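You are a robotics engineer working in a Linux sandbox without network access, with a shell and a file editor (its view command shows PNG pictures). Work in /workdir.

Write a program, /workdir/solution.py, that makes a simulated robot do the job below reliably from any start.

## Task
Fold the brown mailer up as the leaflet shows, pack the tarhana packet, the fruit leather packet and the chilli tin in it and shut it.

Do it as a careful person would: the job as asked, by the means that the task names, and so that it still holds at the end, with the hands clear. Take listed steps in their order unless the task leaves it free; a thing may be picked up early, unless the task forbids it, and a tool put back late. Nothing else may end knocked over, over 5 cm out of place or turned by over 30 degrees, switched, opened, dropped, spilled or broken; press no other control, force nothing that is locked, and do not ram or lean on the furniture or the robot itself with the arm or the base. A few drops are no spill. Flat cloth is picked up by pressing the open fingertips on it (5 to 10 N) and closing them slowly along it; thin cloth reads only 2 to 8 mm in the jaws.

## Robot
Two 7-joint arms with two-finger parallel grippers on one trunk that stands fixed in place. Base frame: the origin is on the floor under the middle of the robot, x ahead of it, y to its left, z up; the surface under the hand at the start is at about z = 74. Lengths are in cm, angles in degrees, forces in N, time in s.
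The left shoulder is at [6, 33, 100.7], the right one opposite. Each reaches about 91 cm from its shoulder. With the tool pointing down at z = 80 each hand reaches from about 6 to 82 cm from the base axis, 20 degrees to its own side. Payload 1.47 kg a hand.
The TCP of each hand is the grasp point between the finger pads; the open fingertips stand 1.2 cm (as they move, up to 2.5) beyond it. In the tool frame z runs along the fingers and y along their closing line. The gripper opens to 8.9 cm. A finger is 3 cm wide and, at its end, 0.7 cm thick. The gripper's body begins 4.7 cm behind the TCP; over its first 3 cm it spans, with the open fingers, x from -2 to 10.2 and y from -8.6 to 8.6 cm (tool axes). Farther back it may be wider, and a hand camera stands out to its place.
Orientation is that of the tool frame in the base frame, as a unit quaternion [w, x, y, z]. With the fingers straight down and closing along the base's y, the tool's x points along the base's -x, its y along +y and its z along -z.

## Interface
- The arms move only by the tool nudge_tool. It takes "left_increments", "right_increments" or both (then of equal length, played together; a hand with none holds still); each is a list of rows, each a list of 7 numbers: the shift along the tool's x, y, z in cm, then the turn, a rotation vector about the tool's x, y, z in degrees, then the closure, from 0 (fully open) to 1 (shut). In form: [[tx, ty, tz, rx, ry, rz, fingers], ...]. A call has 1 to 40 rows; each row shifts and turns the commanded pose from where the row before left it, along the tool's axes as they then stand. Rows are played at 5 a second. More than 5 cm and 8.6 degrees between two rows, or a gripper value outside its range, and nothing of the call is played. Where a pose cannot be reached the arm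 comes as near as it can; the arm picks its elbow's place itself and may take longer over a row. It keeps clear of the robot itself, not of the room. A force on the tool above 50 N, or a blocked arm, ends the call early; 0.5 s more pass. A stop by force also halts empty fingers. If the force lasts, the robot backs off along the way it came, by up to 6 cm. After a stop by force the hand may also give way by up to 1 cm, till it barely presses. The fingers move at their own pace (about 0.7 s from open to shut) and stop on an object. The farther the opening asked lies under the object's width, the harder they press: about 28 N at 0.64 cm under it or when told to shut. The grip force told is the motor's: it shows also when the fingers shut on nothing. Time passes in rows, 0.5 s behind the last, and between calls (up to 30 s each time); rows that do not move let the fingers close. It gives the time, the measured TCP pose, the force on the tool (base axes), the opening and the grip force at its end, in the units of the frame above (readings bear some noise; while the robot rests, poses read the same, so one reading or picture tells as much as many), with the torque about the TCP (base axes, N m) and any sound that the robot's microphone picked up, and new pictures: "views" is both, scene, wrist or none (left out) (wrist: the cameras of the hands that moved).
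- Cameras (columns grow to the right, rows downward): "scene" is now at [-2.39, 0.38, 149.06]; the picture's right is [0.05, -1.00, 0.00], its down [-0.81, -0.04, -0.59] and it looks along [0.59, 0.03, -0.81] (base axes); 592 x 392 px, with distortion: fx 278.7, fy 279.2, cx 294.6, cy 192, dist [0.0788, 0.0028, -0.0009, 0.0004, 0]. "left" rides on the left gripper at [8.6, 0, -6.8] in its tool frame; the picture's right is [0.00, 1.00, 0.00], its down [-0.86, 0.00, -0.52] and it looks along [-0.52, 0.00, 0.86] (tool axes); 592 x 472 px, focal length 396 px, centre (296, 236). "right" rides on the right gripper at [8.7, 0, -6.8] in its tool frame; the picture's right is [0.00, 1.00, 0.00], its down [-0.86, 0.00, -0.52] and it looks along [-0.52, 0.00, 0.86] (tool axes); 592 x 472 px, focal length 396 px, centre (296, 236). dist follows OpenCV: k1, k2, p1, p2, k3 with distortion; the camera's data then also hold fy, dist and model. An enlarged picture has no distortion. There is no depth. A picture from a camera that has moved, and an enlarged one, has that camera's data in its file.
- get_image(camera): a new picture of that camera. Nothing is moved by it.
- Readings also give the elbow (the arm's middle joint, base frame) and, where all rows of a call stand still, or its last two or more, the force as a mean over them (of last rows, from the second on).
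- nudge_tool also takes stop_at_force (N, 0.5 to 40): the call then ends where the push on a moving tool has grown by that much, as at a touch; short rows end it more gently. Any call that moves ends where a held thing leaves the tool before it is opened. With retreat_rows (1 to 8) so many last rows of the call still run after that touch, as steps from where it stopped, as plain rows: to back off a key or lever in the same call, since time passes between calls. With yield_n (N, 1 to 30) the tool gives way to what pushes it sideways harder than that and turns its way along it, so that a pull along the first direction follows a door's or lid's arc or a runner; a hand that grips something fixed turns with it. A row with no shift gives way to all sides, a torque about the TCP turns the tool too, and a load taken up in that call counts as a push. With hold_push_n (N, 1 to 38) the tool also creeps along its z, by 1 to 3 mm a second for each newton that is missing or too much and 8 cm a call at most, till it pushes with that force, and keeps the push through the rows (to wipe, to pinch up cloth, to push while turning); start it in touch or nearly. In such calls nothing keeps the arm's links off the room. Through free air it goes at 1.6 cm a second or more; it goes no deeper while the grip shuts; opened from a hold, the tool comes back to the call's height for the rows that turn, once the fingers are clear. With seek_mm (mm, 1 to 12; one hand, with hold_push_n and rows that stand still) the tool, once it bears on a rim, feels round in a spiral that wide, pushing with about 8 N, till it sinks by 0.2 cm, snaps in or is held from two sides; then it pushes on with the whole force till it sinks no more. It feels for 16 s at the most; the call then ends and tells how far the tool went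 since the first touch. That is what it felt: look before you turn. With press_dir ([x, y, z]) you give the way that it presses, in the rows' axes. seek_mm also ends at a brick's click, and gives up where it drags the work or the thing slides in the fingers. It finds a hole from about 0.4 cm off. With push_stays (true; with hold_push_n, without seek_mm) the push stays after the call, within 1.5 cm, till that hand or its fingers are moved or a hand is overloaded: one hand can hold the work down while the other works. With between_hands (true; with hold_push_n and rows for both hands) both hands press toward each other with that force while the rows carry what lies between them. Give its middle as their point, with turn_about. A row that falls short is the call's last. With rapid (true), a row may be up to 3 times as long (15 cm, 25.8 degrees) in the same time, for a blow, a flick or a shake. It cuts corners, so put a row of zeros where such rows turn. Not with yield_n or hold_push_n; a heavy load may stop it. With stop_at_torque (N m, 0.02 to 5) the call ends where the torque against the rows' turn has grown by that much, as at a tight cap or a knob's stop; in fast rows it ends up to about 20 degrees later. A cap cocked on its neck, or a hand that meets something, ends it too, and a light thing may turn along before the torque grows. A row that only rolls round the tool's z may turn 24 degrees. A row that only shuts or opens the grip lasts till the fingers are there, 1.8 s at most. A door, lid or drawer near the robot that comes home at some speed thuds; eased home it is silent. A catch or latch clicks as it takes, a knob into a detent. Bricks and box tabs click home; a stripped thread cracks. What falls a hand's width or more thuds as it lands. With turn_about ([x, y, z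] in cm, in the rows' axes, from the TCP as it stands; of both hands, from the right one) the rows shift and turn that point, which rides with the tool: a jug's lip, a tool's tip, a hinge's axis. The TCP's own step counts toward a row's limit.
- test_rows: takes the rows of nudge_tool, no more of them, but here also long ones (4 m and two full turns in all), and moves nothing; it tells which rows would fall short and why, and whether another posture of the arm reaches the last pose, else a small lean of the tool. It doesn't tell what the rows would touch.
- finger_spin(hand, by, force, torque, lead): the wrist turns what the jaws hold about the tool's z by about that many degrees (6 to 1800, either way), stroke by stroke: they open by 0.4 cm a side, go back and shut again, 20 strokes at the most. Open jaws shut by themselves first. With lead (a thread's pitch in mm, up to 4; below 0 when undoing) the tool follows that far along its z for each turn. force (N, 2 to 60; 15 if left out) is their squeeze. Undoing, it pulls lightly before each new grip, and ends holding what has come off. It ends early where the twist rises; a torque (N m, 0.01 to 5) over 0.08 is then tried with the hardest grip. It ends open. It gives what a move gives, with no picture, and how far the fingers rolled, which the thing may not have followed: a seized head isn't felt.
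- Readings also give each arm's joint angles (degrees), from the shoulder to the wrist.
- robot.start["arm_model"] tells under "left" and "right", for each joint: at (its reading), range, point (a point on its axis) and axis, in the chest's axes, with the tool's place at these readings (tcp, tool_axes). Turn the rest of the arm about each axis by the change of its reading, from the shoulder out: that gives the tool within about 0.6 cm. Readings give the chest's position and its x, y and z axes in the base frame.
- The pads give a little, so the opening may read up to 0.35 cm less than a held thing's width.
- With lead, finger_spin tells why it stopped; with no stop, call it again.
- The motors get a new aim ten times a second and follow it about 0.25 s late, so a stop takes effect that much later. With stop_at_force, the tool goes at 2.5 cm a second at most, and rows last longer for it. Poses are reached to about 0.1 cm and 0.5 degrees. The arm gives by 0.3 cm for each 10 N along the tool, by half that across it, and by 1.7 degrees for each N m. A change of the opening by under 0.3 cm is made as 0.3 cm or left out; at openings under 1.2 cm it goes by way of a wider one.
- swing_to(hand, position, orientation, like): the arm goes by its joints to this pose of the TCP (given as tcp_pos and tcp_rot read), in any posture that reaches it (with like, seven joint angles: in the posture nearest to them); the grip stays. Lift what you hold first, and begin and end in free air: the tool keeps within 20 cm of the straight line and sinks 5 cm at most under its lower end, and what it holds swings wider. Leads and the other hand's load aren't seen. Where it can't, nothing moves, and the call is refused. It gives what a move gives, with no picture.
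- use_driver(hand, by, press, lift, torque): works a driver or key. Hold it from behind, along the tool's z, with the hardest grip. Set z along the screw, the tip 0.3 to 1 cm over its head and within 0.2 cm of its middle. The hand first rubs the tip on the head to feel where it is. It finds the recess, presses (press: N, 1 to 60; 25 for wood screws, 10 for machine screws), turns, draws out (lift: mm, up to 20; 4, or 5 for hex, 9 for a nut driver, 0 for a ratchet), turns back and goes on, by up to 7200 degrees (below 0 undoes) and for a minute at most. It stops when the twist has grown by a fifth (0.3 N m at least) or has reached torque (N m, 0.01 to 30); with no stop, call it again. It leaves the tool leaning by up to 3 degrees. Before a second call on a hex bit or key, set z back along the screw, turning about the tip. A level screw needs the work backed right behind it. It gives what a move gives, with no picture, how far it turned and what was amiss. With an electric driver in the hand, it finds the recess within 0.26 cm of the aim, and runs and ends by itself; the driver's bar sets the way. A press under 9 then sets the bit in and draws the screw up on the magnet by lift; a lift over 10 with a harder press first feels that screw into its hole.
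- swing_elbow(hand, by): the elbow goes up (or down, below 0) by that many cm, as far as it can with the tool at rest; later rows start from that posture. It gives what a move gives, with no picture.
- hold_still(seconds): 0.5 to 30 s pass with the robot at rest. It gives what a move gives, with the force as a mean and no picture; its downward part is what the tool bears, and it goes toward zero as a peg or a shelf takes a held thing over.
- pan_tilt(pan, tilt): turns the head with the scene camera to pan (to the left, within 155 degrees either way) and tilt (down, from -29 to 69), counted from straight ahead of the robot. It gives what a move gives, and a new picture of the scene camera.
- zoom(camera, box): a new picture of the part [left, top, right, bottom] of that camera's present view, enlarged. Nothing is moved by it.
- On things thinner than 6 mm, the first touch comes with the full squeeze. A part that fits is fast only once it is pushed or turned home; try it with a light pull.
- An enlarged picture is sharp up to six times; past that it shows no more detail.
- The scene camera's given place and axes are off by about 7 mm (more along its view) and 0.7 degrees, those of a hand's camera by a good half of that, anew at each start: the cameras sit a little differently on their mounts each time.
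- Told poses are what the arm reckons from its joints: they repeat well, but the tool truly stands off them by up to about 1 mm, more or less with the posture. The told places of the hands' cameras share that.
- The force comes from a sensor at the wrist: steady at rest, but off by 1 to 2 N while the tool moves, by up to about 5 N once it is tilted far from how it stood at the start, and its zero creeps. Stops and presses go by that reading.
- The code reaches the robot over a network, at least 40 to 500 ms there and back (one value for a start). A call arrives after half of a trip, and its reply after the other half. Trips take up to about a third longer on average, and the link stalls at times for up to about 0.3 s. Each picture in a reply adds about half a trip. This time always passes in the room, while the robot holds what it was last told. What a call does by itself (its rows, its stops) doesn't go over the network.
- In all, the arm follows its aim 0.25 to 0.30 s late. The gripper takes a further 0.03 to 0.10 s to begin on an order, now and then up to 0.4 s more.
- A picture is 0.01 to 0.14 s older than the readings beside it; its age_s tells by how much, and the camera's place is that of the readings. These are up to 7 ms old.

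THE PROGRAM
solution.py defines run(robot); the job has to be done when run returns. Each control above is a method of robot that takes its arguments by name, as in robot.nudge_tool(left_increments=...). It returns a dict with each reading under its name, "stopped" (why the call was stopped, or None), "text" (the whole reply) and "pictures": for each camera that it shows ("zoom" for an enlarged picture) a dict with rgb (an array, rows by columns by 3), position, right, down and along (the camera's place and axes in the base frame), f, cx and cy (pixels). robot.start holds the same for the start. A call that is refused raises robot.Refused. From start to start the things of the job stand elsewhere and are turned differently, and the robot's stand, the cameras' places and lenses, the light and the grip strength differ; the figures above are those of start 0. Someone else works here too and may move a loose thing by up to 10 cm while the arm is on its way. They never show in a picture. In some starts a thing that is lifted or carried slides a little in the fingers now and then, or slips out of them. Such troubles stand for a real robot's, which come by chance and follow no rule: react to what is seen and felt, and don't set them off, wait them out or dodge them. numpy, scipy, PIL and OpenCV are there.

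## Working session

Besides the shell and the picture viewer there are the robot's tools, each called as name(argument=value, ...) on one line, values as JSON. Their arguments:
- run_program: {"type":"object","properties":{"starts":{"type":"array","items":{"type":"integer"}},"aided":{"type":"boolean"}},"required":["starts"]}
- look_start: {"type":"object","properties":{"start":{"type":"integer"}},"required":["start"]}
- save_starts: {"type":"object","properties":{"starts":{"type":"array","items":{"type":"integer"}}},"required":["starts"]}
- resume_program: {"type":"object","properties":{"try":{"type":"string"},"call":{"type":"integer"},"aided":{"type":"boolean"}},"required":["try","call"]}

Start 0 reads:
clock: 0.0
left_tcp_pos: [42.85, 30.05, 99.96]
left_tcp_rot: [0.0, -0.001, 1.0, 0.0]
left_ft_force: [0.0, 0.0, 0.0]
left_torque: [0.0, 0.0, 0.0]
left_opening: 8.87
left_gripper_force: 0.1
left_joint angles: [30.8, -22.4, -23.0, 131.8, -9.2, 69.3, -167.2]
left_elbow: [1.29, 38.19, 129.62]
right_tcp_pos: [45.08, -10.21, 101.83]
right_tcp_rot: [0.0, -0.001, 1.0, 0.0]
right_ft_force: [0.0, 0.0, 0.0]
right_torque: [0.0, 0.0, 0.0]
right_opening: 8.87
right_gripper_force: 0.1
right_joint angles: [26.7, -4.9, 3.5, 113.9, 0.3, 71.0, -150.1]
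right_elbow: [8.3, -31.49, 130.28]
chest position: [-0.01, 0.0, 100.66]
chest axes: [[1.0, 0.0, 0.0], [0.0, 1.0, 0.0], [0.0, 0.0, 1.0]]
head pan, tilt: [2.8, 53.8]
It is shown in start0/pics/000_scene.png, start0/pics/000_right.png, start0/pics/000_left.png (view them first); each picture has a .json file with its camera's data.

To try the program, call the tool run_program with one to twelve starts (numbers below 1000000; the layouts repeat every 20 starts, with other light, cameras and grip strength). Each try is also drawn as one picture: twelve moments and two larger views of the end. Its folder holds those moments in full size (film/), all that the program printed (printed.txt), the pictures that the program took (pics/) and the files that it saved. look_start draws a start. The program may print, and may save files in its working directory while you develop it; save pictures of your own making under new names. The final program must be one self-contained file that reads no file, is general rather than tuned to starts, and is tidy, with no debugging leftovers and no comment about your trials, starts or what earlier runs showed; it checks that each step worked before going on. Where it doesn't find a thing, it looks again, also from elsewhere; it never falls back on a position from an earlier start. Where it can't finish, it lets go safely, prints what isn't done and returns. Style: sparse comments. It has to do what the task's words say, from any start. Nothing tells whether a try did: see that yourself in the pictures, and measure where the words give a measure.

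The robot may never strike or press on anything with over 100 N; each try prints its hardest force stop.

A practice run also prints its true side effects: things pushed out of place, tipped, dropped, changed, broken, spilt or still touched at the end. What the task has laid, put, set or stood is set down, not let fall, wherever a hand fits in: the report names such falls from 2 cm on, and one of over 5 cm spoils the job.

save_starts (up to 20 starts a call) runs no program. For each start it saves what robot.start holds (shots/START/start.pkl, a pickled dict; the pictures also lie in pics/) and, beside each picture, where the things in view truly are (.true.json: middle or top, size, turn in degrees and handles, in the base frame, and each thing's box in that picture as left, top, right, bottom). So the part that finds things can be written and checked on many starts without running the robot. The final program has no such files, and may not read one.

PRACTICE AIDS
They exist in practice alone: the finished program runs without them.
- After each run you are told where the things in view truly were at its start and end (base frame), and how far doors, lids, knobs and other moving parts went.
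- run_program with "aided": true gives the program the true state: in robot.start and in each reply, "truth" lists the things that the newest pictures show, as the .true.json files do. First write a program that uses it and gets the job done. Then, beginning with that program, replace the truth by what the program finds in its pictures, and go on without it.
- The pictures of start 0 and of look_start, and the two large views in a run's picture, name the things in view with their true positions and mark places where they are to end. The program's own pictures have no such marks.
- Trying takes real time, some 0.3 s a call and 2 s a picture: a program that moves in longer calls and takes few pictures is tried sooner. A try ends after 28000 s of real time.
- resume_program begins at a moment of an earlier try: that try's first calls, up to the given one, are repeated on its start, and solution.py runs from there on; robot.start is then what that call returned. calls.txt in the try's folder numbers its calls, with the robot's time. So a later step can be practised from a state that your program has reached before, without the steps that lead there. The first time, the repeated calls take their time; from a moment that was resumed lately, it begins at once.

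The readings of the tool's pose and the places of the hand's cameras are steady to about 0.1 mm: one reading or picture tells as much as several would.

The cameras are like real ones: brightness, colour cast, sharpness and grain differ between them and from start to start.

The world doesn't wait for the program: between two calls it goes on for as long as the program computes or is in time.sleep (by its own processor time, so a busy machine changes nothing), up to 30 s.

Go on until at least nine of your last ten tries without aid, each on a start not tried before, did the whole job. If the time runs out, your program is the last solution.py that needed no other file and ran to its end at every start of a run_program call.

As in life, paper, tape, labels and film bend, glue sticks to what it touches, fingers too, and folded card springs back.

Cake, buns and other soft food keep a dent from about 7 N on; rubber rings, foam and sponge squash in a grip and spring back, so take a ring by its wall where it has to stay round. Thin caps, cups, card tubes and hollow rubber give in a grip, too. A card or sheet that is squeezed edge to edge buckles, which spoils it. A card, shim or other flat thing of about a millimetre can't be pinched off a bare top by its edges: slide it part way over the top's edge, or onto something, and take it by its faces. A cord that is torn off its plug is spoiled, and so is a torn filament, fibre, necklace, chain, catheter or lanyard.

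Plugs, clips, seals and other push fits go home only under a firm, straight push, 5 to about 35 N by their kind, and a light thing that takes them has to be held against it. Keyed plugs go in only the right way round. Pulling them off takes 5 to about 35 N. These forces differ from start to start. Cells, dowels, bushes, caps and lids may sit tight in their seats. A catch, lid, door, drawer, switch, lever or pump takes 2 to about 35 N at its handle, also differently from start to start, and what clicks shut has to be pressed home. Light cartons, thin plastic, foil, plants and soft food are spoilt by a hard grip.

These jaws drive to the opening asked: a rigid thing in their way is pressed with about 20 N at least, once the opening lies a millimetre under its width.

```bash
cd /workdir; ls -laR . | head -50; nproc; free -g; python3 -c "import cv2, scipy, numpy; print(cv2.__version__, scipy.__version__, numpy.__version__)"; for f in start0/pics/*.json; do echo $f; cat $f; echo; done
```

```text
.:
total 16
drwxr-xr-x  4 agent agent 4096 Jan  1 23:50 .
drwxr-xr-x 22 root  root  4096 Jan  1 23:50 ..
drwxr-xr-x  2 agent agent 4096 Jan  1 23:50 pics
drwxr-xr-x  3 agent agent 4096 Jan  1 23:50 start0

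./pics:
total 8
drwxr-xr-x 2 agent agent 4096 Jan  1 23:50 .
drwxr-xr-x 4 agent agent 4096 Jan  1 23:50 ..

./start0:
total 12
drwxr-xr-x 3 agent agent 4096 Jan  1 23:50 .
drwxr-xr-x 4 agent agent 4096 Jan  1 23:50 ..
drwxr-xr-x 2 agent agent 4096 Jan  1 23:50 pics

./start0/pics:
total 1080
drwxr-xr-x 2 agent agent   4096 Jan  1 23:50 .
drwxr-xr-x 3 agent agent   4096 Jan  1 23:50 ..
-rw-r--r-- 1 agent agent    193 Jan  1  1970 000_left.json
-rw-r--r-- 1 agent agent 358386 Jan  1  1970 000_left.png
-rw-r--r-- 1 agent agent    196 Jan  1  1970 000_right.json
-rw-r--r-- 1 agent agent 425907 Jan  1  1970 000_right.png
-rw-r--r-- 1 agent agent    273 Jan  1  1970 000_scene.json
-rw-r--r-- 1 agent agent 296004 Jan  1  1970 000_scene.png
2
               total        used        free      shared  buff/cache   available
Mem:               3           0           3           0           0           3
Swap:              0           0           0
4.12.0 1.16.1 2.3.5
start0/pics/000_left.json
{"position": [34.31, 30.08, 106.8], "right": [-0.0016, 1.0, -0.0007], "down": [0.8561, 0.0018, 0.5169], "along": [0.5169, 0.0002, -0.8561], "f": 396.0, "cx": 296.0, "cy": 236.0, "age_s": 0.023}
start0/pics/000_right.json
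{"position": [36.46, -10.15, 108.59], "right": [-0.0028, 1.0, -0.0019], "down": [0.8559, 0.0034, 0.5171], "along": [0.5171, -0.0001, -0.8559], "f": 396.0, "cx": 296.0, "cy": 236.0, "age_s": 0.025}
start0/pics/000_scene.json
{"position": [-2.39, 0.38, 149.06], "right": [0.0481, -0.9988, 0.0], "down": [-0.8059, -0.0388, -0.5907], "along": [0.5901, 0.0284, -0.8069], "f": 278.7, "cx": 294.6, "cy": 192.0, "fy": 279.2, "dist": [0.0788, 0.0028, -0.0009, 0.0004, 0], "model": "radial", "age_s": 0.029}
```

View /workdir/start0/pics/000_scene.png

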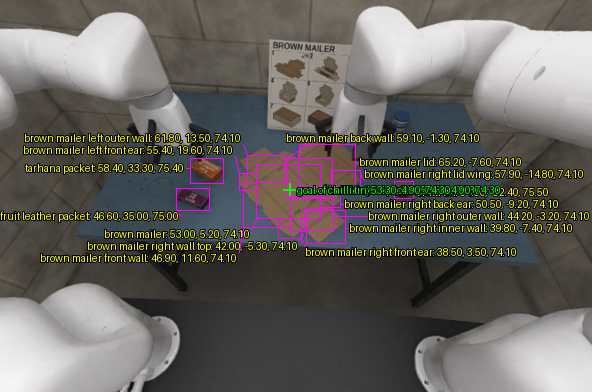

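View /workdir/start0/pics/000_right.png

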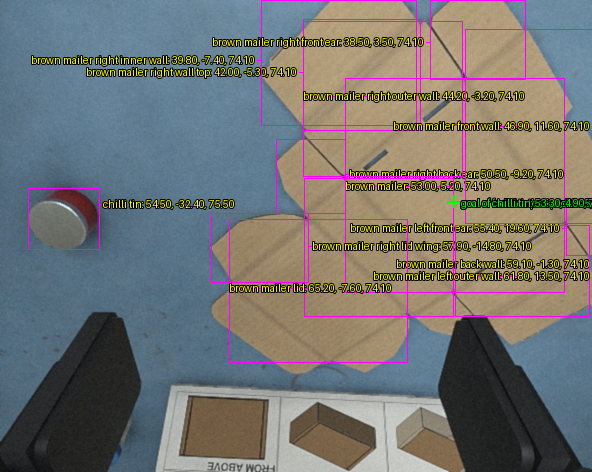

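View /workdir/start0/pics/000_left.png

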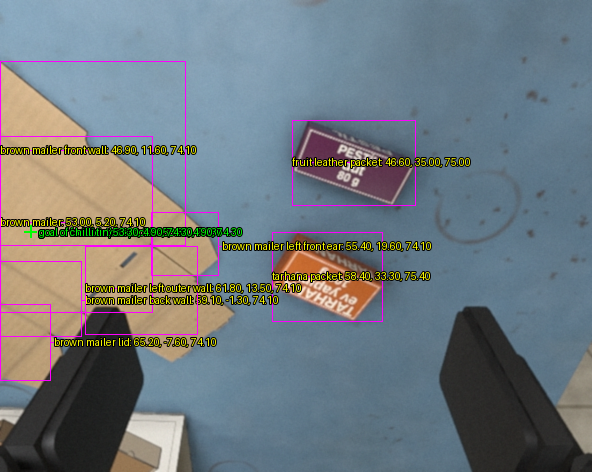

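save_starts(starts=[0,1,2,3,4,5,6,7,8,9,10,11,12,13,14,15,16,17,18,19])

```text
shots/0: start.pkl, pics/000_scene.true.json, pics/000_right.true.json, pics/000_left.true.json
shots/1: start.pkl, pics/000_scene.true.json, pics/000_right.true.json, pics/000_left.true.json
shots/2: start.pkl, pics/000_scene.true.json, pics/000_right.true.json, pics/000_left.true.json
shots/3: start.pkl, pics/000_scene.true.json, pics/000_right.true.json, pics/000_left.true.json
shots/4: start.pkl, pics/000_scene.true.json, pics/000_right.true.json, pics/000_left.true.json
shots/5: start.pkl, pics/000_scene.true.json, pics/000_right.true.json, pics/000_left.true.json
shots/6: start.pkl, pics/000_scene.true.json, pics/000_right.true.json, pics/000_left.true.json
shots/7: start.pkl, pics/000_scene.true.json, pics/000_right.true.json, pics/000_left.true.json
shots/8: start.pkl, pics/000_scene.true.json, pics/000_right.true.json, pics/000_left.true.json
shots/9: start.pkl, pics/000_scene.true.json, pics/000_right.true.json, pics/000_left.true.json
shots/10: start.pkl, pics/000_scene.true.json, pics/000_right.true.json, pics/000_left.true.json
shots/11: start.pkl, pics/000_scene.true.json, pics/000_right.true.json, pics/000_left.true.json
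shots/12: start.pkl, pics/000_scene.true.json, pics/000_right.true.json, pics/000_left.true.json
shots/13: start.pkl, pics/000_scene.true.json, pics/000_right.true.json, pics/000_left.true.json
shots/14: start.pkl, pics/000_scene.true.json, pics/000_right.true.json, pics/000_left.true.json
shots/15: start.pkl, pics/000_scene.true.json, pics/000_right.true.json, pics/000_left.true.json
shots/16: start.pkl, pics/000_scene.true.json, pics/000_right.true.json, pics/000_left.true.json
shots/17: start.pkl, pics/000_scene.true.json, pics/000_right.true.json, pics/000_left.true.json
shots/18: start.pkl, pics/000_scene.true.json, pics/000_right.true.json, pics/000_left.true.json
shots/19: start.pkl, pics/000_scene.true.json, pics/000_right.true.json, pics/000_left.true.json
```

```bash
cd /workdir; ls -la shots/0 shots/0/pics; cat shots/0/pics/000_scene.true.json; echo; python3 -c "
import pickle
d=pickle.load(open('shots/0/start.pkl','rb'))
for k,v in d.items():
    if k=='pictures':
        for c,p in v.items():
            print(c,{a:(b if a!='rgb' else b.shape) for a,b in p.items()})
    else: print(k,':',v)
"
```

```text
shots/0:
total 2336
drwxr-xr-x  3 agent agent    4096 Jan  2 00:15 .
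drwxr-xr-x 22 agent agent    4096 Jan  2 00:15 ..
drwxr-xr-x  2 agent agent    4096 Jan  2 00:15 pics
-rw-r--r--  1 agent agent 2377538 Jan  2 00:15 start.pkl

shots/0/pics:
total 1084
drwxr-xr-x 2 agent agent   4096 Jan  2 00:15 .
drwxr-xr-x 3 agent agent   4096 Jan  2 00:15 ..
-rw-r--r-- 1 agent agent    193 Jan  1  1970 000_left.json
-rw-r--r-- 1 agent agent 364514 Jan  1  1970 000_left.png
-rw-r--r-- 1 agent agent   3067 Jan  1  1970 000_left.true.json
-rw-r--r-- 1 agent agent    196 Jan  1  1970 000_right.json
-rw-r--r-- 1 agent agent 429344 Jan  1  1970 000_right.png
-rw-r--r-- 1 agent agent   3213 Jan  1  1970 000_right.true.json
-rw-r--r-- 1 agent agent    273 Jan  1  1970 000_scene.json
-rw-r--r-- 1 agent agent 280441 Jan  1  1970 000_scene.png
-rw-r--r-- 1 agent agent   3282 Jan  1  1970 000_scene.true.json
{"time_s": 0.0, "things": [{"name": "brown mailer", "centre": [53.0, 5.2, 74.1], "size": [18.6, 12.3, 0.3], "yaw": -136.0, "tilt": 0, "foot_top_z": [74.0, 74.3], "box": [256, 164, 321, 218]}, {"name": "tarhana packet", "centre": [58.4, 33.3, 75.4], "size": [9.5, 5.2, 2.8], "yaw": -119.0, "tilt": 0, "foot_top_z": [74.0, 76.8], "box": [190, 158, 223, 183]}, {"name": "brown mailer inside", "top": [53.3, 4.9, 74.3], "size": [14.2, 9.6], "yaw": -136.0}, {"name": "fruit leather packet", "centre": [46.6, 35.0, 75.0], "size": [9.5, 4.0, 2.0], "yaw": 70.0, "tilt": 0, "foot_top_z": [74.0, 76.0], "box": [176, 188, 209, 210]}, {"name": "chilli tin", "centre": [54.5, -32.4, 75.5], "size": [5.2, 5.2, 3.0], "yaw": 66.0, "tilt": 0, "foot_top_z": [74.0, 77.0], "box": [394, 181, 413, 198]}, {"name": "brown mailer right back ear", "centre": [50.5, -9.2, 74.1], "handles": [[48.7, -10.5, 74.1]], "moves": "turns", "axis": [-0.69, 0.72, 0.0], "pivot": [52.7, -7.5, 74.1], "now": 0.0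, "shut_open": [90.0, 0.0], "box": [321, 189, 340, 207]}, {"name": "brown mailer right wall top", "centre": [42.0, -5.3, 74.1], "moves": "turns", "axis": [-0.69, 0.72, 0.0], "pivot": [42.2, -5.0, 74.1], "now": 0.0, "shut_open": [90.0, 0.0], "box": [304, 209, 333, 231]}, {"name": "brown mailer right inner wall", "centre": [39.8, -7.4, 74.1], "handles": [[38.4, -8.7, 74.1]], "moves": "turns", "axis": [-0.69, 0.72, 0.0], "pivot": [41.8, -5.5, 74.1], "now": 0.0, "shut_open": [90.0, 0.0], "box": [306, 210, 345, 243]}, {"name": "brown mailer right outer wall", "centre": [44.2, -3.2, 74.1], "moves": "turns", "axis": [-0.69, 0.72, 0.0], "pivot": [46.2, -1.2, 74.1], "now": 0.0, "shut_open": [90.0, 0.0], "box": [291, 198, 333, 231]}, {"name": "brown mailer left front ear", "centre": [55.4, 19.6, 74.1], "handles": [[57.3, 20.9, 74.1]], "moves": "turns", "axis": [0.69, -0.72, 0.0], "pivot": [53.3, 17.9, 74.1], "now": -0.0, "shut_open": [90.0, 0.0], "box": [239, 173, 256, 190]}, {"name": "brown mailer right lid wing", "centre": [57.9, -14.8, 74.1], "handles": [[57.5, -17.0, 74.1]], "moves": "turns", "axis": [-0.69, 0.72, 0.0], "pivot": [59.1, -13.1, 74.1], "now": 0.0, "shut_open": [90.0, 0.0], "box": [331, 170, 360, 189]}, {"name": "brown mailer right front ear", "centre": [38.5, 3.5, 74.1], "handles": [[37.1, 1.7, 74.1]], "moves": "turns", "axis": [-0.69, 0.72, 0.0], "pivot": [40.3, 5.5, 74.1], "now": -0.0, "shut_open": [90.0, 0.0], "box": [278, 218, 301, 238]}, {"name": "brown mailer front wall", "centre": [46.9, 11.6, 74.1], "moves": "turns", "axis": [0.72, 0.69, 0.0], "pivot": [48.8, 9.6, 74.1], "now": 0.0, "shut_open": [90.0, 0.0], "box": [243, 182, 291, 227]}, {"name": "brown mailer back wall", "centre": [59.1, -1.3, 74.1], "moves": "turns", "axis": [-0.72, -0.69, 0.0], "pivot":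 [57.2, 0.7, 74.1], "now": -0.0, "shut_open": [90.0, 0.0], "box": [286, 158, 332, 197]}, {"name": "brown mailer lid", "centre": [65.2, -7.6, 74.1], "moves": "turns", "axis": [-0.72, -0.69, 0.0], "pivot": [61.0, -3.3, 74.1], "now": -0.0, "shut_open": [90.0, 0.0], "box": [299, 144, 355, 186]}, {"name": "brown mailer left outer wall", "centre": [61.8, 13.5, 74.1], "moves": "turns", "axis": [0.69, -0.72, 0.0], "pivot": [59.8, 11.6, 74.1], "now": 0.0, "shut_open": [90.0, 0.0], "box": [247, 155, 284, 182]}]}
stopped : None
text : clock: 0.0
left_tcp_pos: [42.85, 30.05, 99.96]
left_tcp_rot: [0.0, -0.001, 1.0, 0.0]
left_ft_force: [0.0, 0.0, 0.0]
left_torque: [0.0, 0.0, 0.0]
left_opening: 8.87
left_gripper_force: 0.1
left_joint angles: [30.8, -22.4, -23.0, 131.8, -9.2, 69.3, -167.2]
left_elbow: [1.29, 38.19, 129.62]
right_tcp_pos: [45.08, -10.21, 101.83]
right_tcp_rot: [0.0, -0.001, 1.0, 0.0]
right_ft_force: [0.0, 0.0, 0.0]
right_torque: [0.0, 0.0, 0.0]
right_opening: 8.87
right_gripper_force: 0.1
right_joint angles: [26.7, -4.9, 3.5, 113.9, 0.3, 71.0, -150.1]
right_elbow: [8.3, -31.49, 130.28]
chest position: [-0.01, 0.0, 100.66]
chest axes: [[1.0, 0.0, 0.0], [0.0, 1.0, 0.0], [0.0, 0.0, 1.0]]
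head pan, tilt: [2.8, 53.8]
clock : 0.0
left_tcp_pos : [42.85, 30.05, 99.96]
left_tcp_rot : [0.0, -0.001, 1.0, 0.0]
left_ft_force : [0.0, 0.0, 0.0]
left_torque : [0.0, 0.0, 0.0]
left_opening : 8.87
left_gripper_force : 0.1
left_joint angles : [30.8, -22.4, -23.0, 131.8, -9.2, 69.3, -167.2]
left_elbow : [1.29, 38.19, 129.62]
right_tcp_pos : [45.08, -10.21, 101.83]
right_tcp_rot : [0.0, -0.001, 1.0, 0.0]
right_ft_force : [0.0, 0.0, 0.0]
right_torque : [0.0, 0.0, 0.0]
right_opening : 8.87
right_gripper_force : 0.1
right_joint angles : [26.7, -4.9, 3.5, 113.9, 0.3, 71.0, -150.1]
right_elbow : [8.3, -31.49, 130.28]
chest position : [-0.01, 0.0, 100.66]
chest axes : [[1.0, 0.0, 0.0], [0.0, 1.0, 0.0], [0.0, 0.0, 1.0]]
head pan, tilt : [2.8, 53.8]
scene {'position': array([ -2.39,   0.38, 149.06]), 'right': array([ 0.0481, -0.9988,  0.    ]), 'down': array([-0.8059, -0.0388, -0.5907]), 'along': array([ 0.5901,  0.0284, -0.8069]), 'f': 278.7, 'cx': 294.6, 'cy': 192.0, 'fy': 279.2, 'dist': array([ 0.0788,  0.0028, -0.0009,  0.0004,  0.    ]), 'model': 'radial', 'age_s': 0.029, 'rgb': (392, 592, 3)}
right {'position': array([ 36.46, -10.15, 108.59]), 'right': array([-0.0028,  1.    , -0.0019]), 'down': array([0.8559, 0.0034, 0.5171]), 'along': array([ 5.171e-01, -1.000e-04, -8.559e-01]), 'f': 396.0, 'cx': 296.0, 'cy': 236.0, 'age_s': 0.025, 'rgb': (472, 592, 3)}
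left {'position': array([ 34.31,  30.08, 106.8 ]), 'right': array([-1.6e-03,  1.0e+00, -7.0e-04]), 'down': array([0.8561, 0.0018, 0.5169]), 'along': array([ 5.169e-01,  2.000e-04, -8.561e-01]), 'f': 396.0, 'cx': 296.0, 'cy': 236.0, 'age_s': 0.023, 'rgb': (472, 592, 3)}
arm_model : {'left': {'at': [30.84, -22.4, -22.95, 131.79, -9.15, 69.25, -167.21], 'range': [[-175.0, 175.0], [-116.0, 118.0], [-175.0, 175.0], [-3.0, 181.0], [-175.0, 175.0], [-95.0, 178.0], [-175.0, 175.0]], 'point': [[6.0, 33.0, 0.0], [6.0, 33.0, 0.0], [-3.59, 38.72, 27.09], [1.3, 38.19, 28.93], [35.46, 31.74, 23.94], [35.46, 31.74, 23.94], [42.87, 30.07, 14.24]], 'axis': [[0.0, 0.0, -1.0], [0.5126, 0.8586, 0.0], [0.3272, -0.1953, -0.9246], [0.1625, 0.9755, -0.1486], [-0.9121, 0.2059, 0.3545], [0.2203, 0.9754, 0.0001], [0.0003, -0.0002, 1.0]], 'slides': [False, False, False, False, False, False, False], 'tcp': [42.86, 30.07, -0.74], 'tool_axes': [[-1.0, -0.0011, 0.0003], [-0.0011, 1.0, 0.0002], [-0.0003, 0.0002, -1.0]]}, 'right': {'at': [26.67, -4.9, 3.47, 113.92, 0.25, 70.96, -150.08], 'range': [[-175.0, 175.0], [-116.0, 118.0], [-175.0, 175.0], [-3.0, 181.0], [-175.0, 175.0], [-95.0, 178.0], [-175.0, 175.0]], 'point': [[6.0, -33.0, 0.0], [6.0, -33.0, 0.0], [3.76, -34.12, 29.19], [8.29, -31.5, 29.64], [38.49, -13.99, 25.8], [38.49, -13.99, 25.8], [45.07, -10.2, 16.1]], 'axis': [[0.0, 0.0, 1.0], [-0.4488, 0.8936, 0.0], [-0.0763, -0.0383, 0.9963], [-0.5019, 0.8649, -0.0052], [0.8185, 0.473, -0.3261], [-0.5007, 0.8657, -0.001], [0.0006, -0.0008, -1.0]], 'slides': [False, False, False, False, False, False, False], 'tcp': [45.08, -10.21, 1.12], 'tool_axes': [[-1.0, -0.0022, -0.0006], [-0.0022, 1.0, -0.0008], [0.0006, -0.0008, -1.0]]}}
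```

```bash
cd /workdir; mkdir -p v; python3 -c "
from PIL import Image
for part in range(2):
    W=Image.new('RGB',(3*592,4*392))
    for i in range(10):
        s=part*10+i
        im=Image.open(f'shots/{s}/pics/000_scene.png').convert('RGB')
        W.paste(im,((i%3)*592,(i//3)*392))
    W.save(f'v/scenes{part}.png')
"
```

```text
(no output)
```

View /workdir/v/scenes0.png

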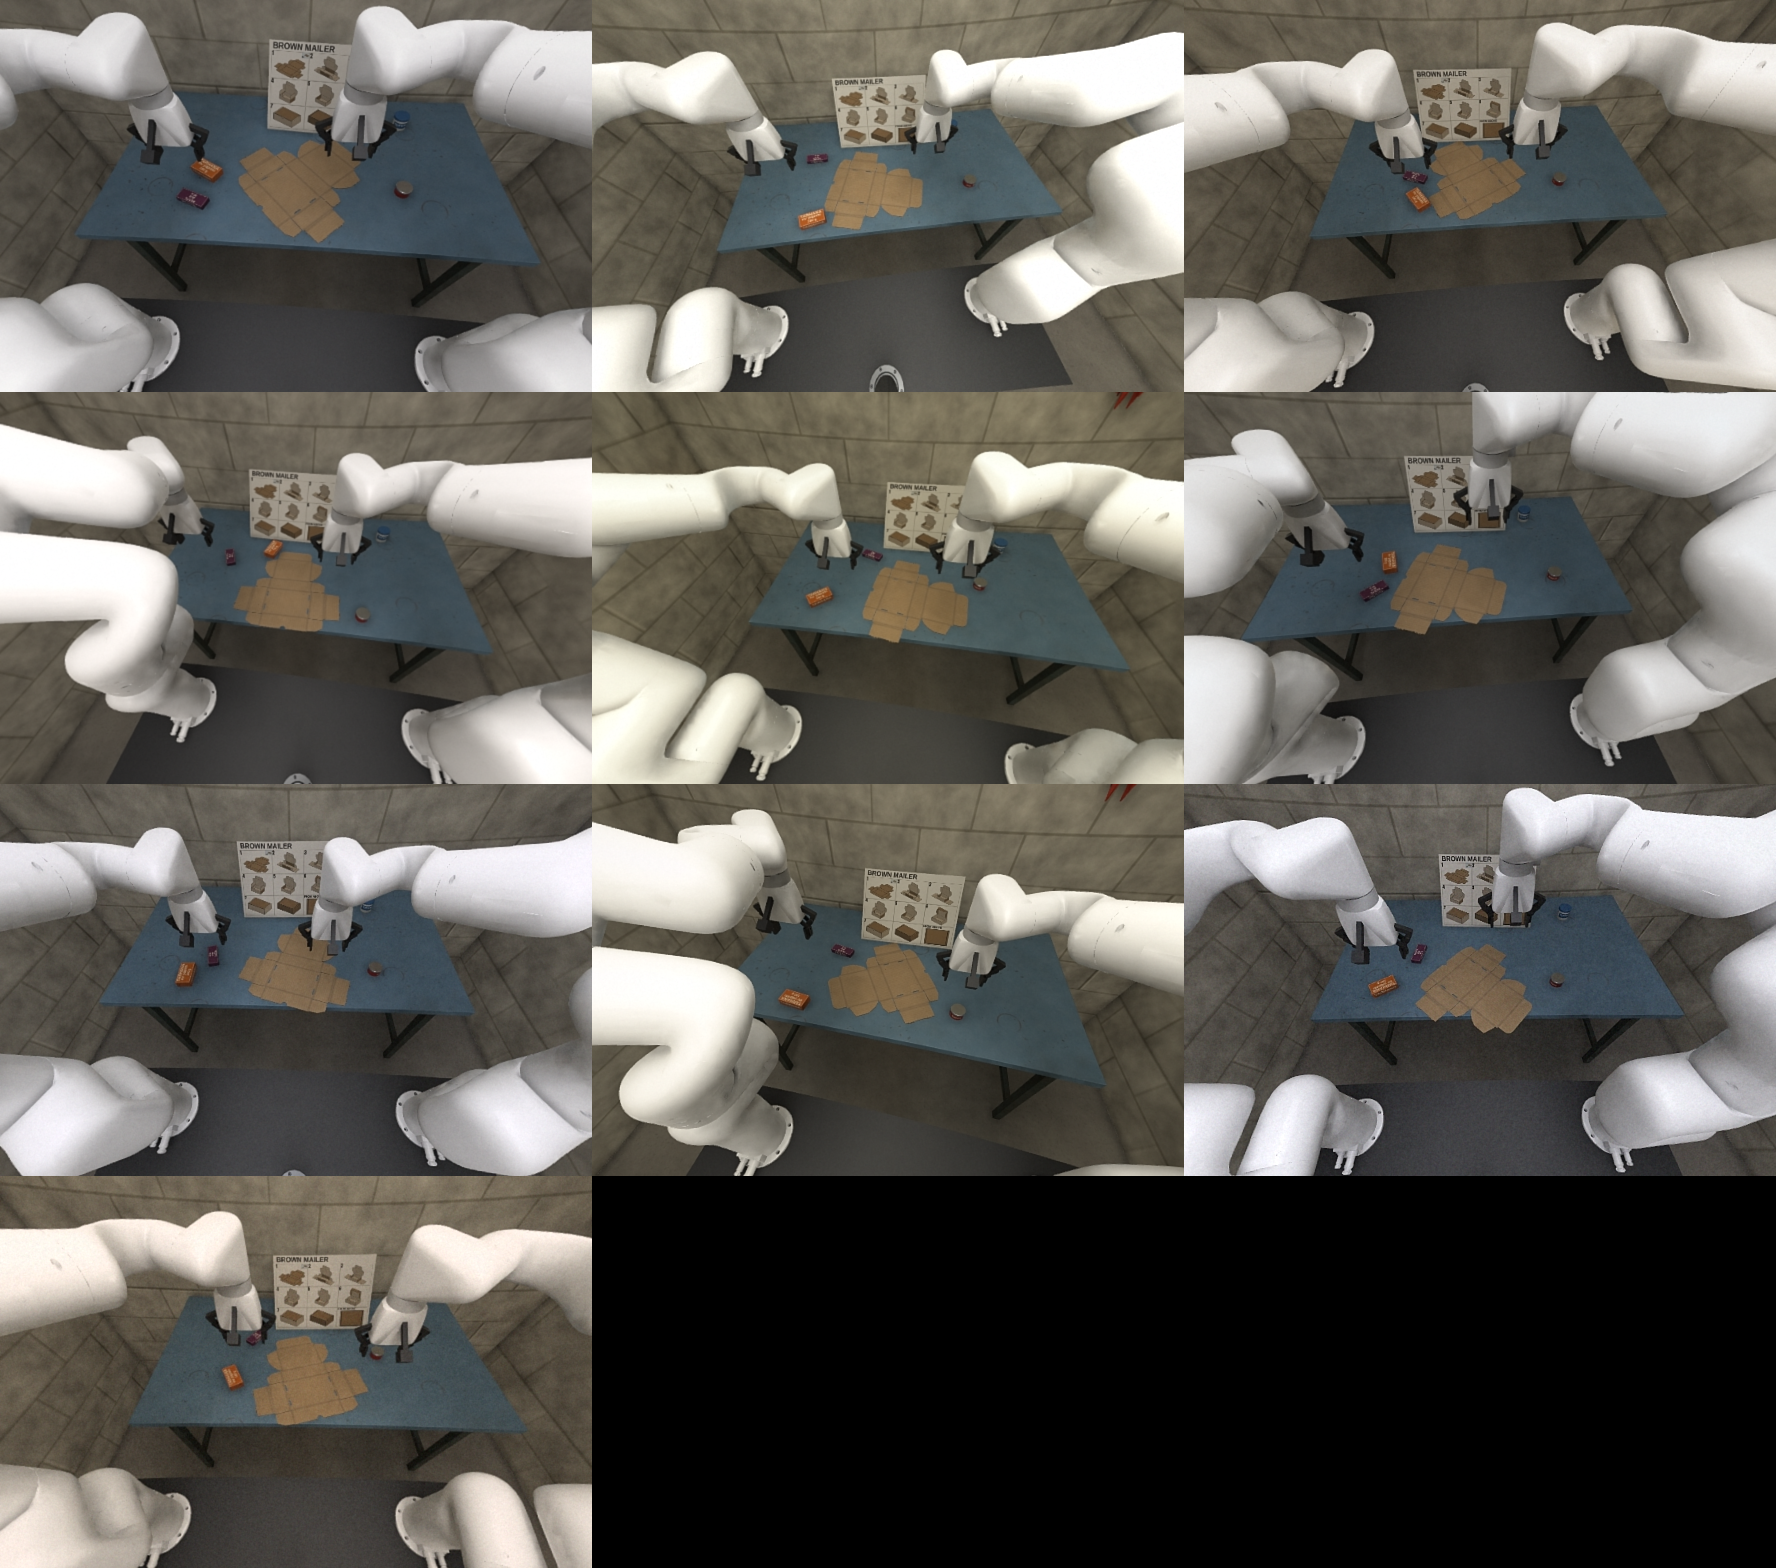

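View /workdir/v/scenes1.png

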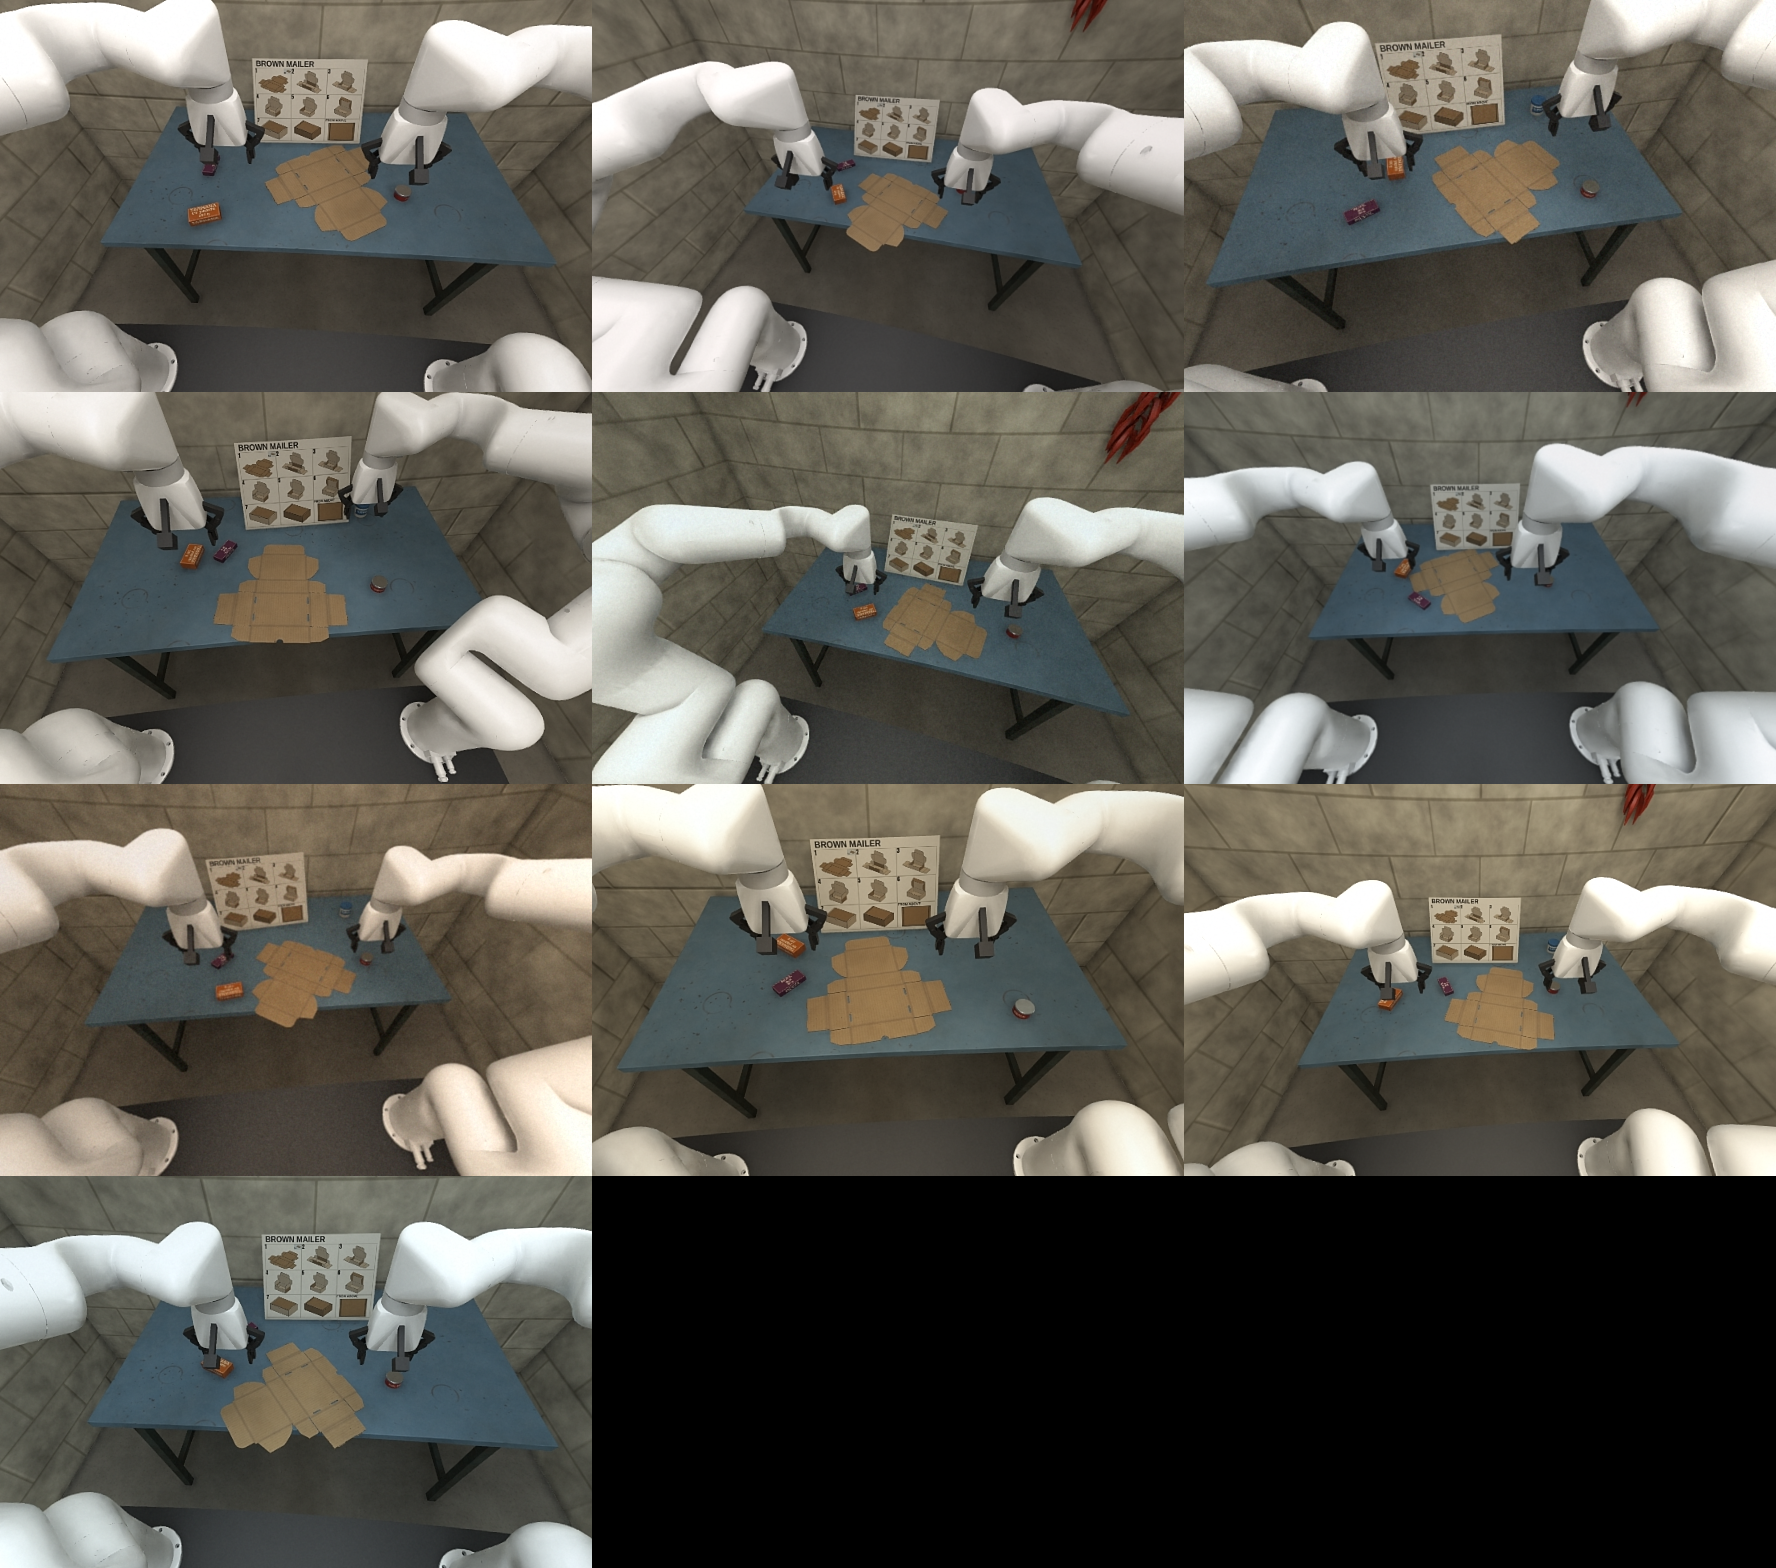

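```bash
cd /workdir; python3 -c "
import json,pickle
for s in range(20):
    T={}
    for c in ['scene','left','right']:
        for t in json.load(open(f'shots/{s}/pics/000_{c}.true.json'))['things']: T[t['name']]=t
    d=pickle.load(open(f'shots/{s}/start.pkl','rb'))
    print(s, d['left_tcp_pos'], d['right_tcp_pos'], d['chest position'], d['head pan, tilt'])
    for n,t in T.items():
        if 'moves' not in t: print('   ',n,t.get('centre',t.get('top')),t['size'],t['yaw'],t.get('foot_top_z',''))
"
```

```text
0 [42.85, 30.05, 99.96] [45.08, -10.21, 101.83] [-0.01, 0.0, 100.66] [2.8, 53.8]
    brown mailer [53.0, 5.2, 74.1] [18.6, 12.3, 0.3] -136.0 [74.0, 74.3]
    tarhana packet [58.4, 33.3, 75.4] [9.5, 5.2, 2.8] -119.0 [74.0, 76.8]
    brown mailer inside [53.3, 4.9, 74.3] [14.2, 9.6] -136.0 
    fruit leather packet [46.6, 35.0, 75.0] [9.5, 4.0, 2.0] 70.0 [74.0, 76.0]
    chilli tin [54.5, -32.4, 75.5] [5.2, 5.2, 3.0] 66.0 [74.0, 77.0]
1 [44.06, 26.48, 102.25] [50.1, -21.76, 98.65] [0.01, -0.01, 100.7] [-7.2, 53.3]
    brown mailer [55.8, 4.8, 74.1] [18.6, 12.3, 0.3] 165.0 [74.0, 74.3]
    tarhana packet [40.4, 22.8, 75.4] [9.5, 5.2, 2.8] -77.0 [74.0, 76.8]
    brown mailer inside [55.7, 4.4, 74.3] [14.2, 9.6] 165.0 
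    fruit leather packet [73.9, 23.1, 75.0] [9.5, 4.0, 2.0] 92.0 [74.0, 76.0]
    chilli tin [51.3, -44.1, 75.5] [5.2, 5.2, 3.0] -65.0 [74.0, 77.0]
2 [43.77, 14.97, 101.93] [42.57, -18.21, 105.8] [0.0, 0.02, 100.7] [-4.6, 53.1]
    brown mailer [56.3, -5.8, 74.1] [18.6, 12.3, 0.3] -62.0 [74.0, 74.3]
    tarhana packet [49.9, 18.6, 75.4] [9.5, 5.2, 2.8] -145.0 [74.0, 76.8]
    brown mailer inside [56.7, -5.6, 74.3] [14.2, 9.6] -62.0 
    fruit leather packet [61.9, 20.9, 75.0] [9.5, 4.0, 2.0] -110.0 [74.0, 76.0]
    chilli tin [56.2, -39.5, 75.5] [5.2, 5.2, 3.0] 143.0 [74.0, 77.0]
3 [48.91, 41.42, 99.14] [45.91, -5.74, 99.59] [0.0, -0.01, 100.68] [7.1, 53.0]
    brown mailer [43.7, 10.5, 74.1] [18.6, 12.3, 0.3] -91.0 [74.0, 74.3]
    tarhana packet [72.2, 21.3, 75.4] [9.5, 5.2, 2.8] -19.0 [74.0, 76.8]
    brown mailer inside [44.1, 10.5, 74.3] [14.2, 9.6] -91.0 
    fruit leather packet [65.0, 40.7, 75.0] [9.5, 4.0, 2.0] 21.0 [74.0, 76.0]
    chilli tin [40.7, -18.9, 75.5] [5.2, 5.2, 3.0] 109.0 [74.0, 77.0]
4 [47.91, 23.75, 100.08] [44.73, -11.9, 104.9] [0.01, -0.0, 100.7] [8.4, 49.2]
    brown mailer [57.4, 4.9, 74.1] [18.6, 12.3, 0.3] 171.0 [74.0, 74.3]
    tarhana packet [51.7, 36.6, 75.4] [9.5, 5.2, 2.8] -52.0 [74.0, 76.8]
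    brown mailer inside [57.4, 4.5, 74.3] [14.2, 9.6] 171.0 
    fruit leather packet [80.2, 19.6, 75.0] [9.5, 4.0, 2.0] 71.0 [74.0, 76.0]
    chilli tin [67.1, -29.4, 75.5] [5.2, 5.2, 3.0] -154.0 [74.0, 77.0]
5 [46.18, 32.25, 100.47] [50.67, -7.87, 107.58] [0.01, -0.01, 100.71] [-4.8, 53.3]
    brown mailer [55.4, 12.1, 74.1] [18.6, 12.3, 0.3] 161.0 [74.0, 74.3]
    tarhana packet [66.3, 29.1, 75.4] [9.5, 5.2, 2.8] -170.0 [74.0, 76.8]
    brown mailer inside [55.3, 11.7, 74.3] [14.2, 9.6] 161.0 
    fruit leather packet [52.9, 33.0, 75.0] [9.5, 4.0, 2.0] 127.0 [74.0, 76.0]
    chilli tin [55.4, -36.2, 75.5] [5.2, 5.2, 3.0] -146.0 [74.0, 77.0]
6 [46.79, 27.66, 98.24] [45.55, -8.16, 97.92] [0.0, 0.02, 100.71] [2.1, 55.0]
    brown mailer [49.6, 2.1, 74.1] [18.6, 12.3, 0.3] -106.0 [74.0, 74.3]
    tarhana packet [49.9, 43.1, 75.4] [9.5, 5.2, 2.8] 4.0 [74.0, 76.8]
    brown mailer inside [50.0, 2.0, 74.3] [14.2, 9.6] -106.0 
    fruit leather packet [59.8, 35.4, 75.0] [9.5, 4.0, 2.0] -165.0 [74.0, 76.0]
    chilli tin [54.5, -29.2, 75.5] [5.2, 5.2, 3.0] -11.0 [74.0, 77.0]
7 [49.51, 39.25, 104.6] [48.59, -10.68, 97.64] [0.0, -0.02, 100.71] [12.7, 48.5]
    brown mailer [65.5, 9.0, 74.1] [18.6, 12.3, 0.3] 30.0 [74.0, 74.3]
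    tarhana packet [45.3, 45.0, 75.4] [9.5, 5.2, 2.8] 83.0 [74.0, 76.8]
    brown mailer inside [65.3, 9.4, 74.3] [14.2, 9.6] 30.0 
    fruit leather packet [74.9, 36.5, 75.0] [9.5, 4.0, 2.0] 79.0 [74.0, 76.0]
    chilli tin [52.6, -13.7, 75.5] [5.2, 5.2, 3.0] -124.0 [74.0, 77.0]
8 [39.46, 24.16, 106.38] [49.87, -8.27, 107.21] [-0.02, -0.0, 100.71] [-1.2, 52.8]
    brown mailer [55.0, 6.4, 74.1] [18.6, 12.3, 0.3] 138.0 [74.0, 74.3]
    tarhana packet [50.7, 37.3, 75.4] [9.5, 5.2, 2.8] 120.0 [74.0, 76.8]
    brown mailer inside [54.7, 6.1, 74.3] [14.2, 9.6] 138.0 
    fruit leather packet [67.9, 26.2, 75.0] [9.5, 4.0, 2.0] -11.0 [74.0, 76.0]
    chilli tin [52.3, -30.0, 75.5] [5.2, 5.2, 3.0] -174.0 [74.0, 77.0]
9 [44.27, 13.42, 103.83] [40.34, -22.67, 103.41] [0.01, 0.0, 100.7] [0.3, 52.6]
    brown mailer [46.3, -6.0, 74.1] [18.6, 12.3, 0.3] -75.0 [74.0, 74.3]
    tarhana packet [51.0, 23.7, 75.4] [9.5, 5.2, 2.8] 28.0 [74.0, 76.8]
    brown mailer inside [46.7, -5.9, 74.3] [14.2, 9.6] -75.0 
    fruit leather packet [73.5, 17.0, 75.0] [9.5, 4.0, 2.0] 143.0 [74.0, 76.0]
    chilli tin [64.3, -34.0, 75.5] [5.2, 5.2, 3.0] 50.0 [74.0, 77.0]
10 [42.97, 17.19, 106.66] [41.86, -19.73, 104.21] [0.0, 0.01, 100.68] [2.2, 50.5]
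    brown mailer [69.1, -6.6, 74.1] [18.6, 12.3, 0.3] 120.0 [74.0, 74.3]
    tarhana packet [48.2, 31.5, 75.4] [9.5, 5.2, 2.8] -71.0 [74.0, 76.8]
    brown mailer inside [68.8, -6.8, 74.3] [14.2, 9.6] 120.0 
    fruit leather packet [70.7, 34.9, 75.0] [9.5, 4.0, 2.0] 178.0 [74.0, 76.0]
    chilli tin [60.0, -33.3, 75.5] [5.2, 5.2, 3.0] -8.0 [74.0, 77.0]
11 [38.47, 31.25, 107.12] [45.35, -9.28, 102.57] [-0.01, -0.0, 100.69] [11.3, 46.0]
    brown mailer [66.7, 9.8, 74.1] [18.6, 12.3, 0.3] 65.0 [74.0, 74.3]
    tarhana packet [62.8, 37.6, 75.4] [9.5, 5.2, 2.8] -151.0 [74.0, 76.8]
    brown mailer inside [66.3, 9.9, 74.3] [14.2, 9.6] 65.0 
    fruit leather packet [83.5, 41.2, 75.0] [9.5, 4.0, 2.0] 130.0 [74.0, 76.0]
    chilli tin [77.0, -17.3, 75.5] [5.2, 5.2, 3.0] 127.0 [74.0, 77.0]
12 [45.02, 10.69, 101.19] [48.1, -32.44, 103.8] [0.01, -0.01, 100.71] [-10.1, 52.3]
    brown mailer [56.4, -12.8, 74.1] [18.6, 12.3, 0.3] -153.0 [74.0, 74.3]
    tarhana packet [69.7, 14.5, 75.4] [9.5, 5.2, 2.8] -177.0 [74.0, 76.8]
    brown mailer inside [56.5, -13.2, 74.3] [14.2, 9.6] -153.0 
    fruit leather packet [52.9, 24.4, 75.0] [9.5, 4.0, 2.0] -66.0 [74.0, 76.0]
    chilli tin [49.7, -45.9, 75.5] [5.2, 5.2, 3.0] -147.0 [74.0, 77.0]
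13 [42.44, 18.57, 107.57] [58.3, -25.62, 98.76] [-0.01, -0.0, 100.69] [-4.5, 54.7]
    brown mailer [43.0, 0.0, 74.1] [18.6, 12.3, 0.3] -96.0 [74.0, 74.3]
    tarhana packet [67.3, 30.7, 75.4] [9.5, 5.2, 2.8] 168.0 [74.0, 76.8]
    brown mailer inside [43.4, 0.0, 74.3] [14.2, 9.6] -96.0 
    fruit leather packet [69.2, 19.2, 75.0] [9.5, 4.0, 2.0] 148.0 [74.0, 76.0]
    chilli tin [49.0, -33.4, 75.5] [5.2, 5.2, 3.0] -129.0 [74.0, 77.0]
14 [47.28, 21.73, 99.31] [42.53, -18.22, 106.18] [-0.01, 0.01, 100.71] [13.0, 43.4]
    brown mailer [60.4, 1.2, 74.1] [18.6, 12.3, 0.3] 161.0 [74.0, 74.3]
    tarhana packet [55.1, 24.9, 75.4] [9.5, 5.2, 2.8] 122.0 [74.0, 76.8]
    brown mailer inside [60.3, 0.8, 74.3] [14.2, 9.6] 161.0 
    fruit leather packet [68.7, 33.1, 75.0] [9.5, 4.0, 2.0] -47.0 [74.0, 76.0]
    chilli tin [59.9, -37.8, 75.5] [5.2, 5.2, 3.0] 49.0 [74.0, 77.0]
15 [47.89, 23.7, 100.75] [36.39, -14.4, 107.82] [-0.01, 0.01, 100.7] [-2.0, 50.0]
    brown mailer [70.0, 8.2, 74.1] [18.6, 12.3, 0.3] 113.0 [74.0, 74.3]
    tarhana packet [70.6, 31.7, 75.4] [9.5, 5.2, 2.8] 161.0 [74.0, 76.8]
    brown mailer inside [69.7, 8.0, 74.3] [14.2, 9.6] 113.0 
    fruit leather packet [52.2, 22.5, 75.0] [9.5, 4.0, 2.0] 52.0 [74.0, 76.0]
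    chilli tin [61.2, -33.6, 75.5] [5.2, 5.2, 3.0] -119.0 [74.0, 77.0]
16 [43.01, 17.09, 104.21] [49.64, -29.84, 97.48] [0.0, -0.01, 100.69] [-4.7, 51.1]
    brown mailer [63.0, -11.8, 74.1] [18.6, 12.3, 0.3] 59.0 [74.0, 74.3]
    tarhana packet [51.4, 18.2, 75.4] [9.5, 5.2, 2.8] 99.0 [74.0, 76.8]
    brown mailer inside [62.6, -11.6, 74.3] [14.2, 9.6] 59.0 
    fruit leather packet [68.6, 22.6, 75.0] [9.5, 4.0, 2.0] 139.0 [74.0, 76.0]
    chilli tin [64.0, -38.2, 75.5] [5.2, 5.2, 3.0] -82.0 [74.0, 77.0]
17 [42.93, 17.26, 105.96] [42.4, -18.61, 103.84] [-0.0, 0.0, 100.7] [-3.0, 51.1]
    brown mailer [48.2, -0.2, 74.1] [18.6, 12.3, 0.3] -83.0 [74.0, 74.3]
    tarhana packet [72.9, 29.4, 75.4] [9.5, 5.2, 2.8] 54.0 [74.0, 76.8]
    brown mailer inside [48.6, -0.2, 74.3] [14.2, 9.6] -83.0 
    fruit leather packet [57.0, 27.2, 75.0] [9.5, 4.0, 2.0] -46.0 [74.0, 76.0]
    chilli tin [43.9, -41.4, 75.5] [5.2, 5.2, 3.0] -164.0 [74.0, 77.0]
18 [43.2, 16.52, 102.97] [42.59, -28.45, 102.89] [0.0, 0.01, 100.71] [-4.5, 45.1]
    brown mailer [51.5, -13.1, 74.1] [18.6, 12.3, 0.3] -105.0 [74.0, 74.3]
    tarhana packet [62.7, 30.6, 75.4] [9.5, 5.2, 2.8] -21.0 [74.0, 76.8]
    brown mailer inside [51.9, -13.2, 74.3] [14.2, 9.6] -105.0 
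    fruit leather packet [68.8, 8.5, 75.0] [9.5, 4.0, 2.0] 23.0 [74.0, 76.0]
    chilli tin [64.9, -38.6, 75.5] [5.2, 5.2, 3.0] 152.0 [74.0, 77.0]
19 [42.14, 19.14, 100.61] [43.43, -15.94, 100.32] [-0.0, 0.0, 100.7] [3.0, 50.4]
    brown mailer [53.3, 0.2, 74.1] [18.6, 12.3, 0.3] 34.0 [74.0, 74.3]
    tarhana packet [59.9, 32.0, 75.4] [9.5, 5.2, 2.8] -116.0 [74.0, 76.8]
    brown mailer inside [53.1, 0.6, 74.3] [14.2, 9.6] 34.0 
    fruit leather packet [77.6, 25.7, 75.0] [9.5, 4.0, 2.0] -45.0 [74.0, 76.0]
    chilli tin [56.9, -26.4, 75.5] [5.2, 5.2, 3.0] -65.0 [74.0, 77.0]
```

```bash
cd /workdir; cat > solution.py <<'EOF'
import numpy as np, json
from PIL import Image
def run(robot):
    print(robot.start.keys())
    print(json.dumps(robot.start.get('truth'))[:6000])
    r=robot.zoom(camera='scene', box=[215,40,365,160])
    Image.fromarray(r['pictures']['zoom']['rgb']).save('leaf.png')
    r=robot.zoom(camera='scene', box=[220,65,290,125])
    Image.fromarray(r['pictures']['zoom']['rgb']).save('leaf1.png')
    r=robot.zoom(camera='scene', box=[280,60,350,120])
    Image.fromarray(r['pictures']['zoom']['rgb']).save('leaf2.png')
    r=robot.zoom(camera='scene', box=[205,140,375,270])
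    Image.fromarray(r['pictures']['zoom']['rgb']).save('blank.png')
    print(r['text'])
    print({k:v for k,v in r['pictures']['zoom'].items() if k!='rgb'})
    print(dir(robot))
EOF
```

```text
(no output)
```

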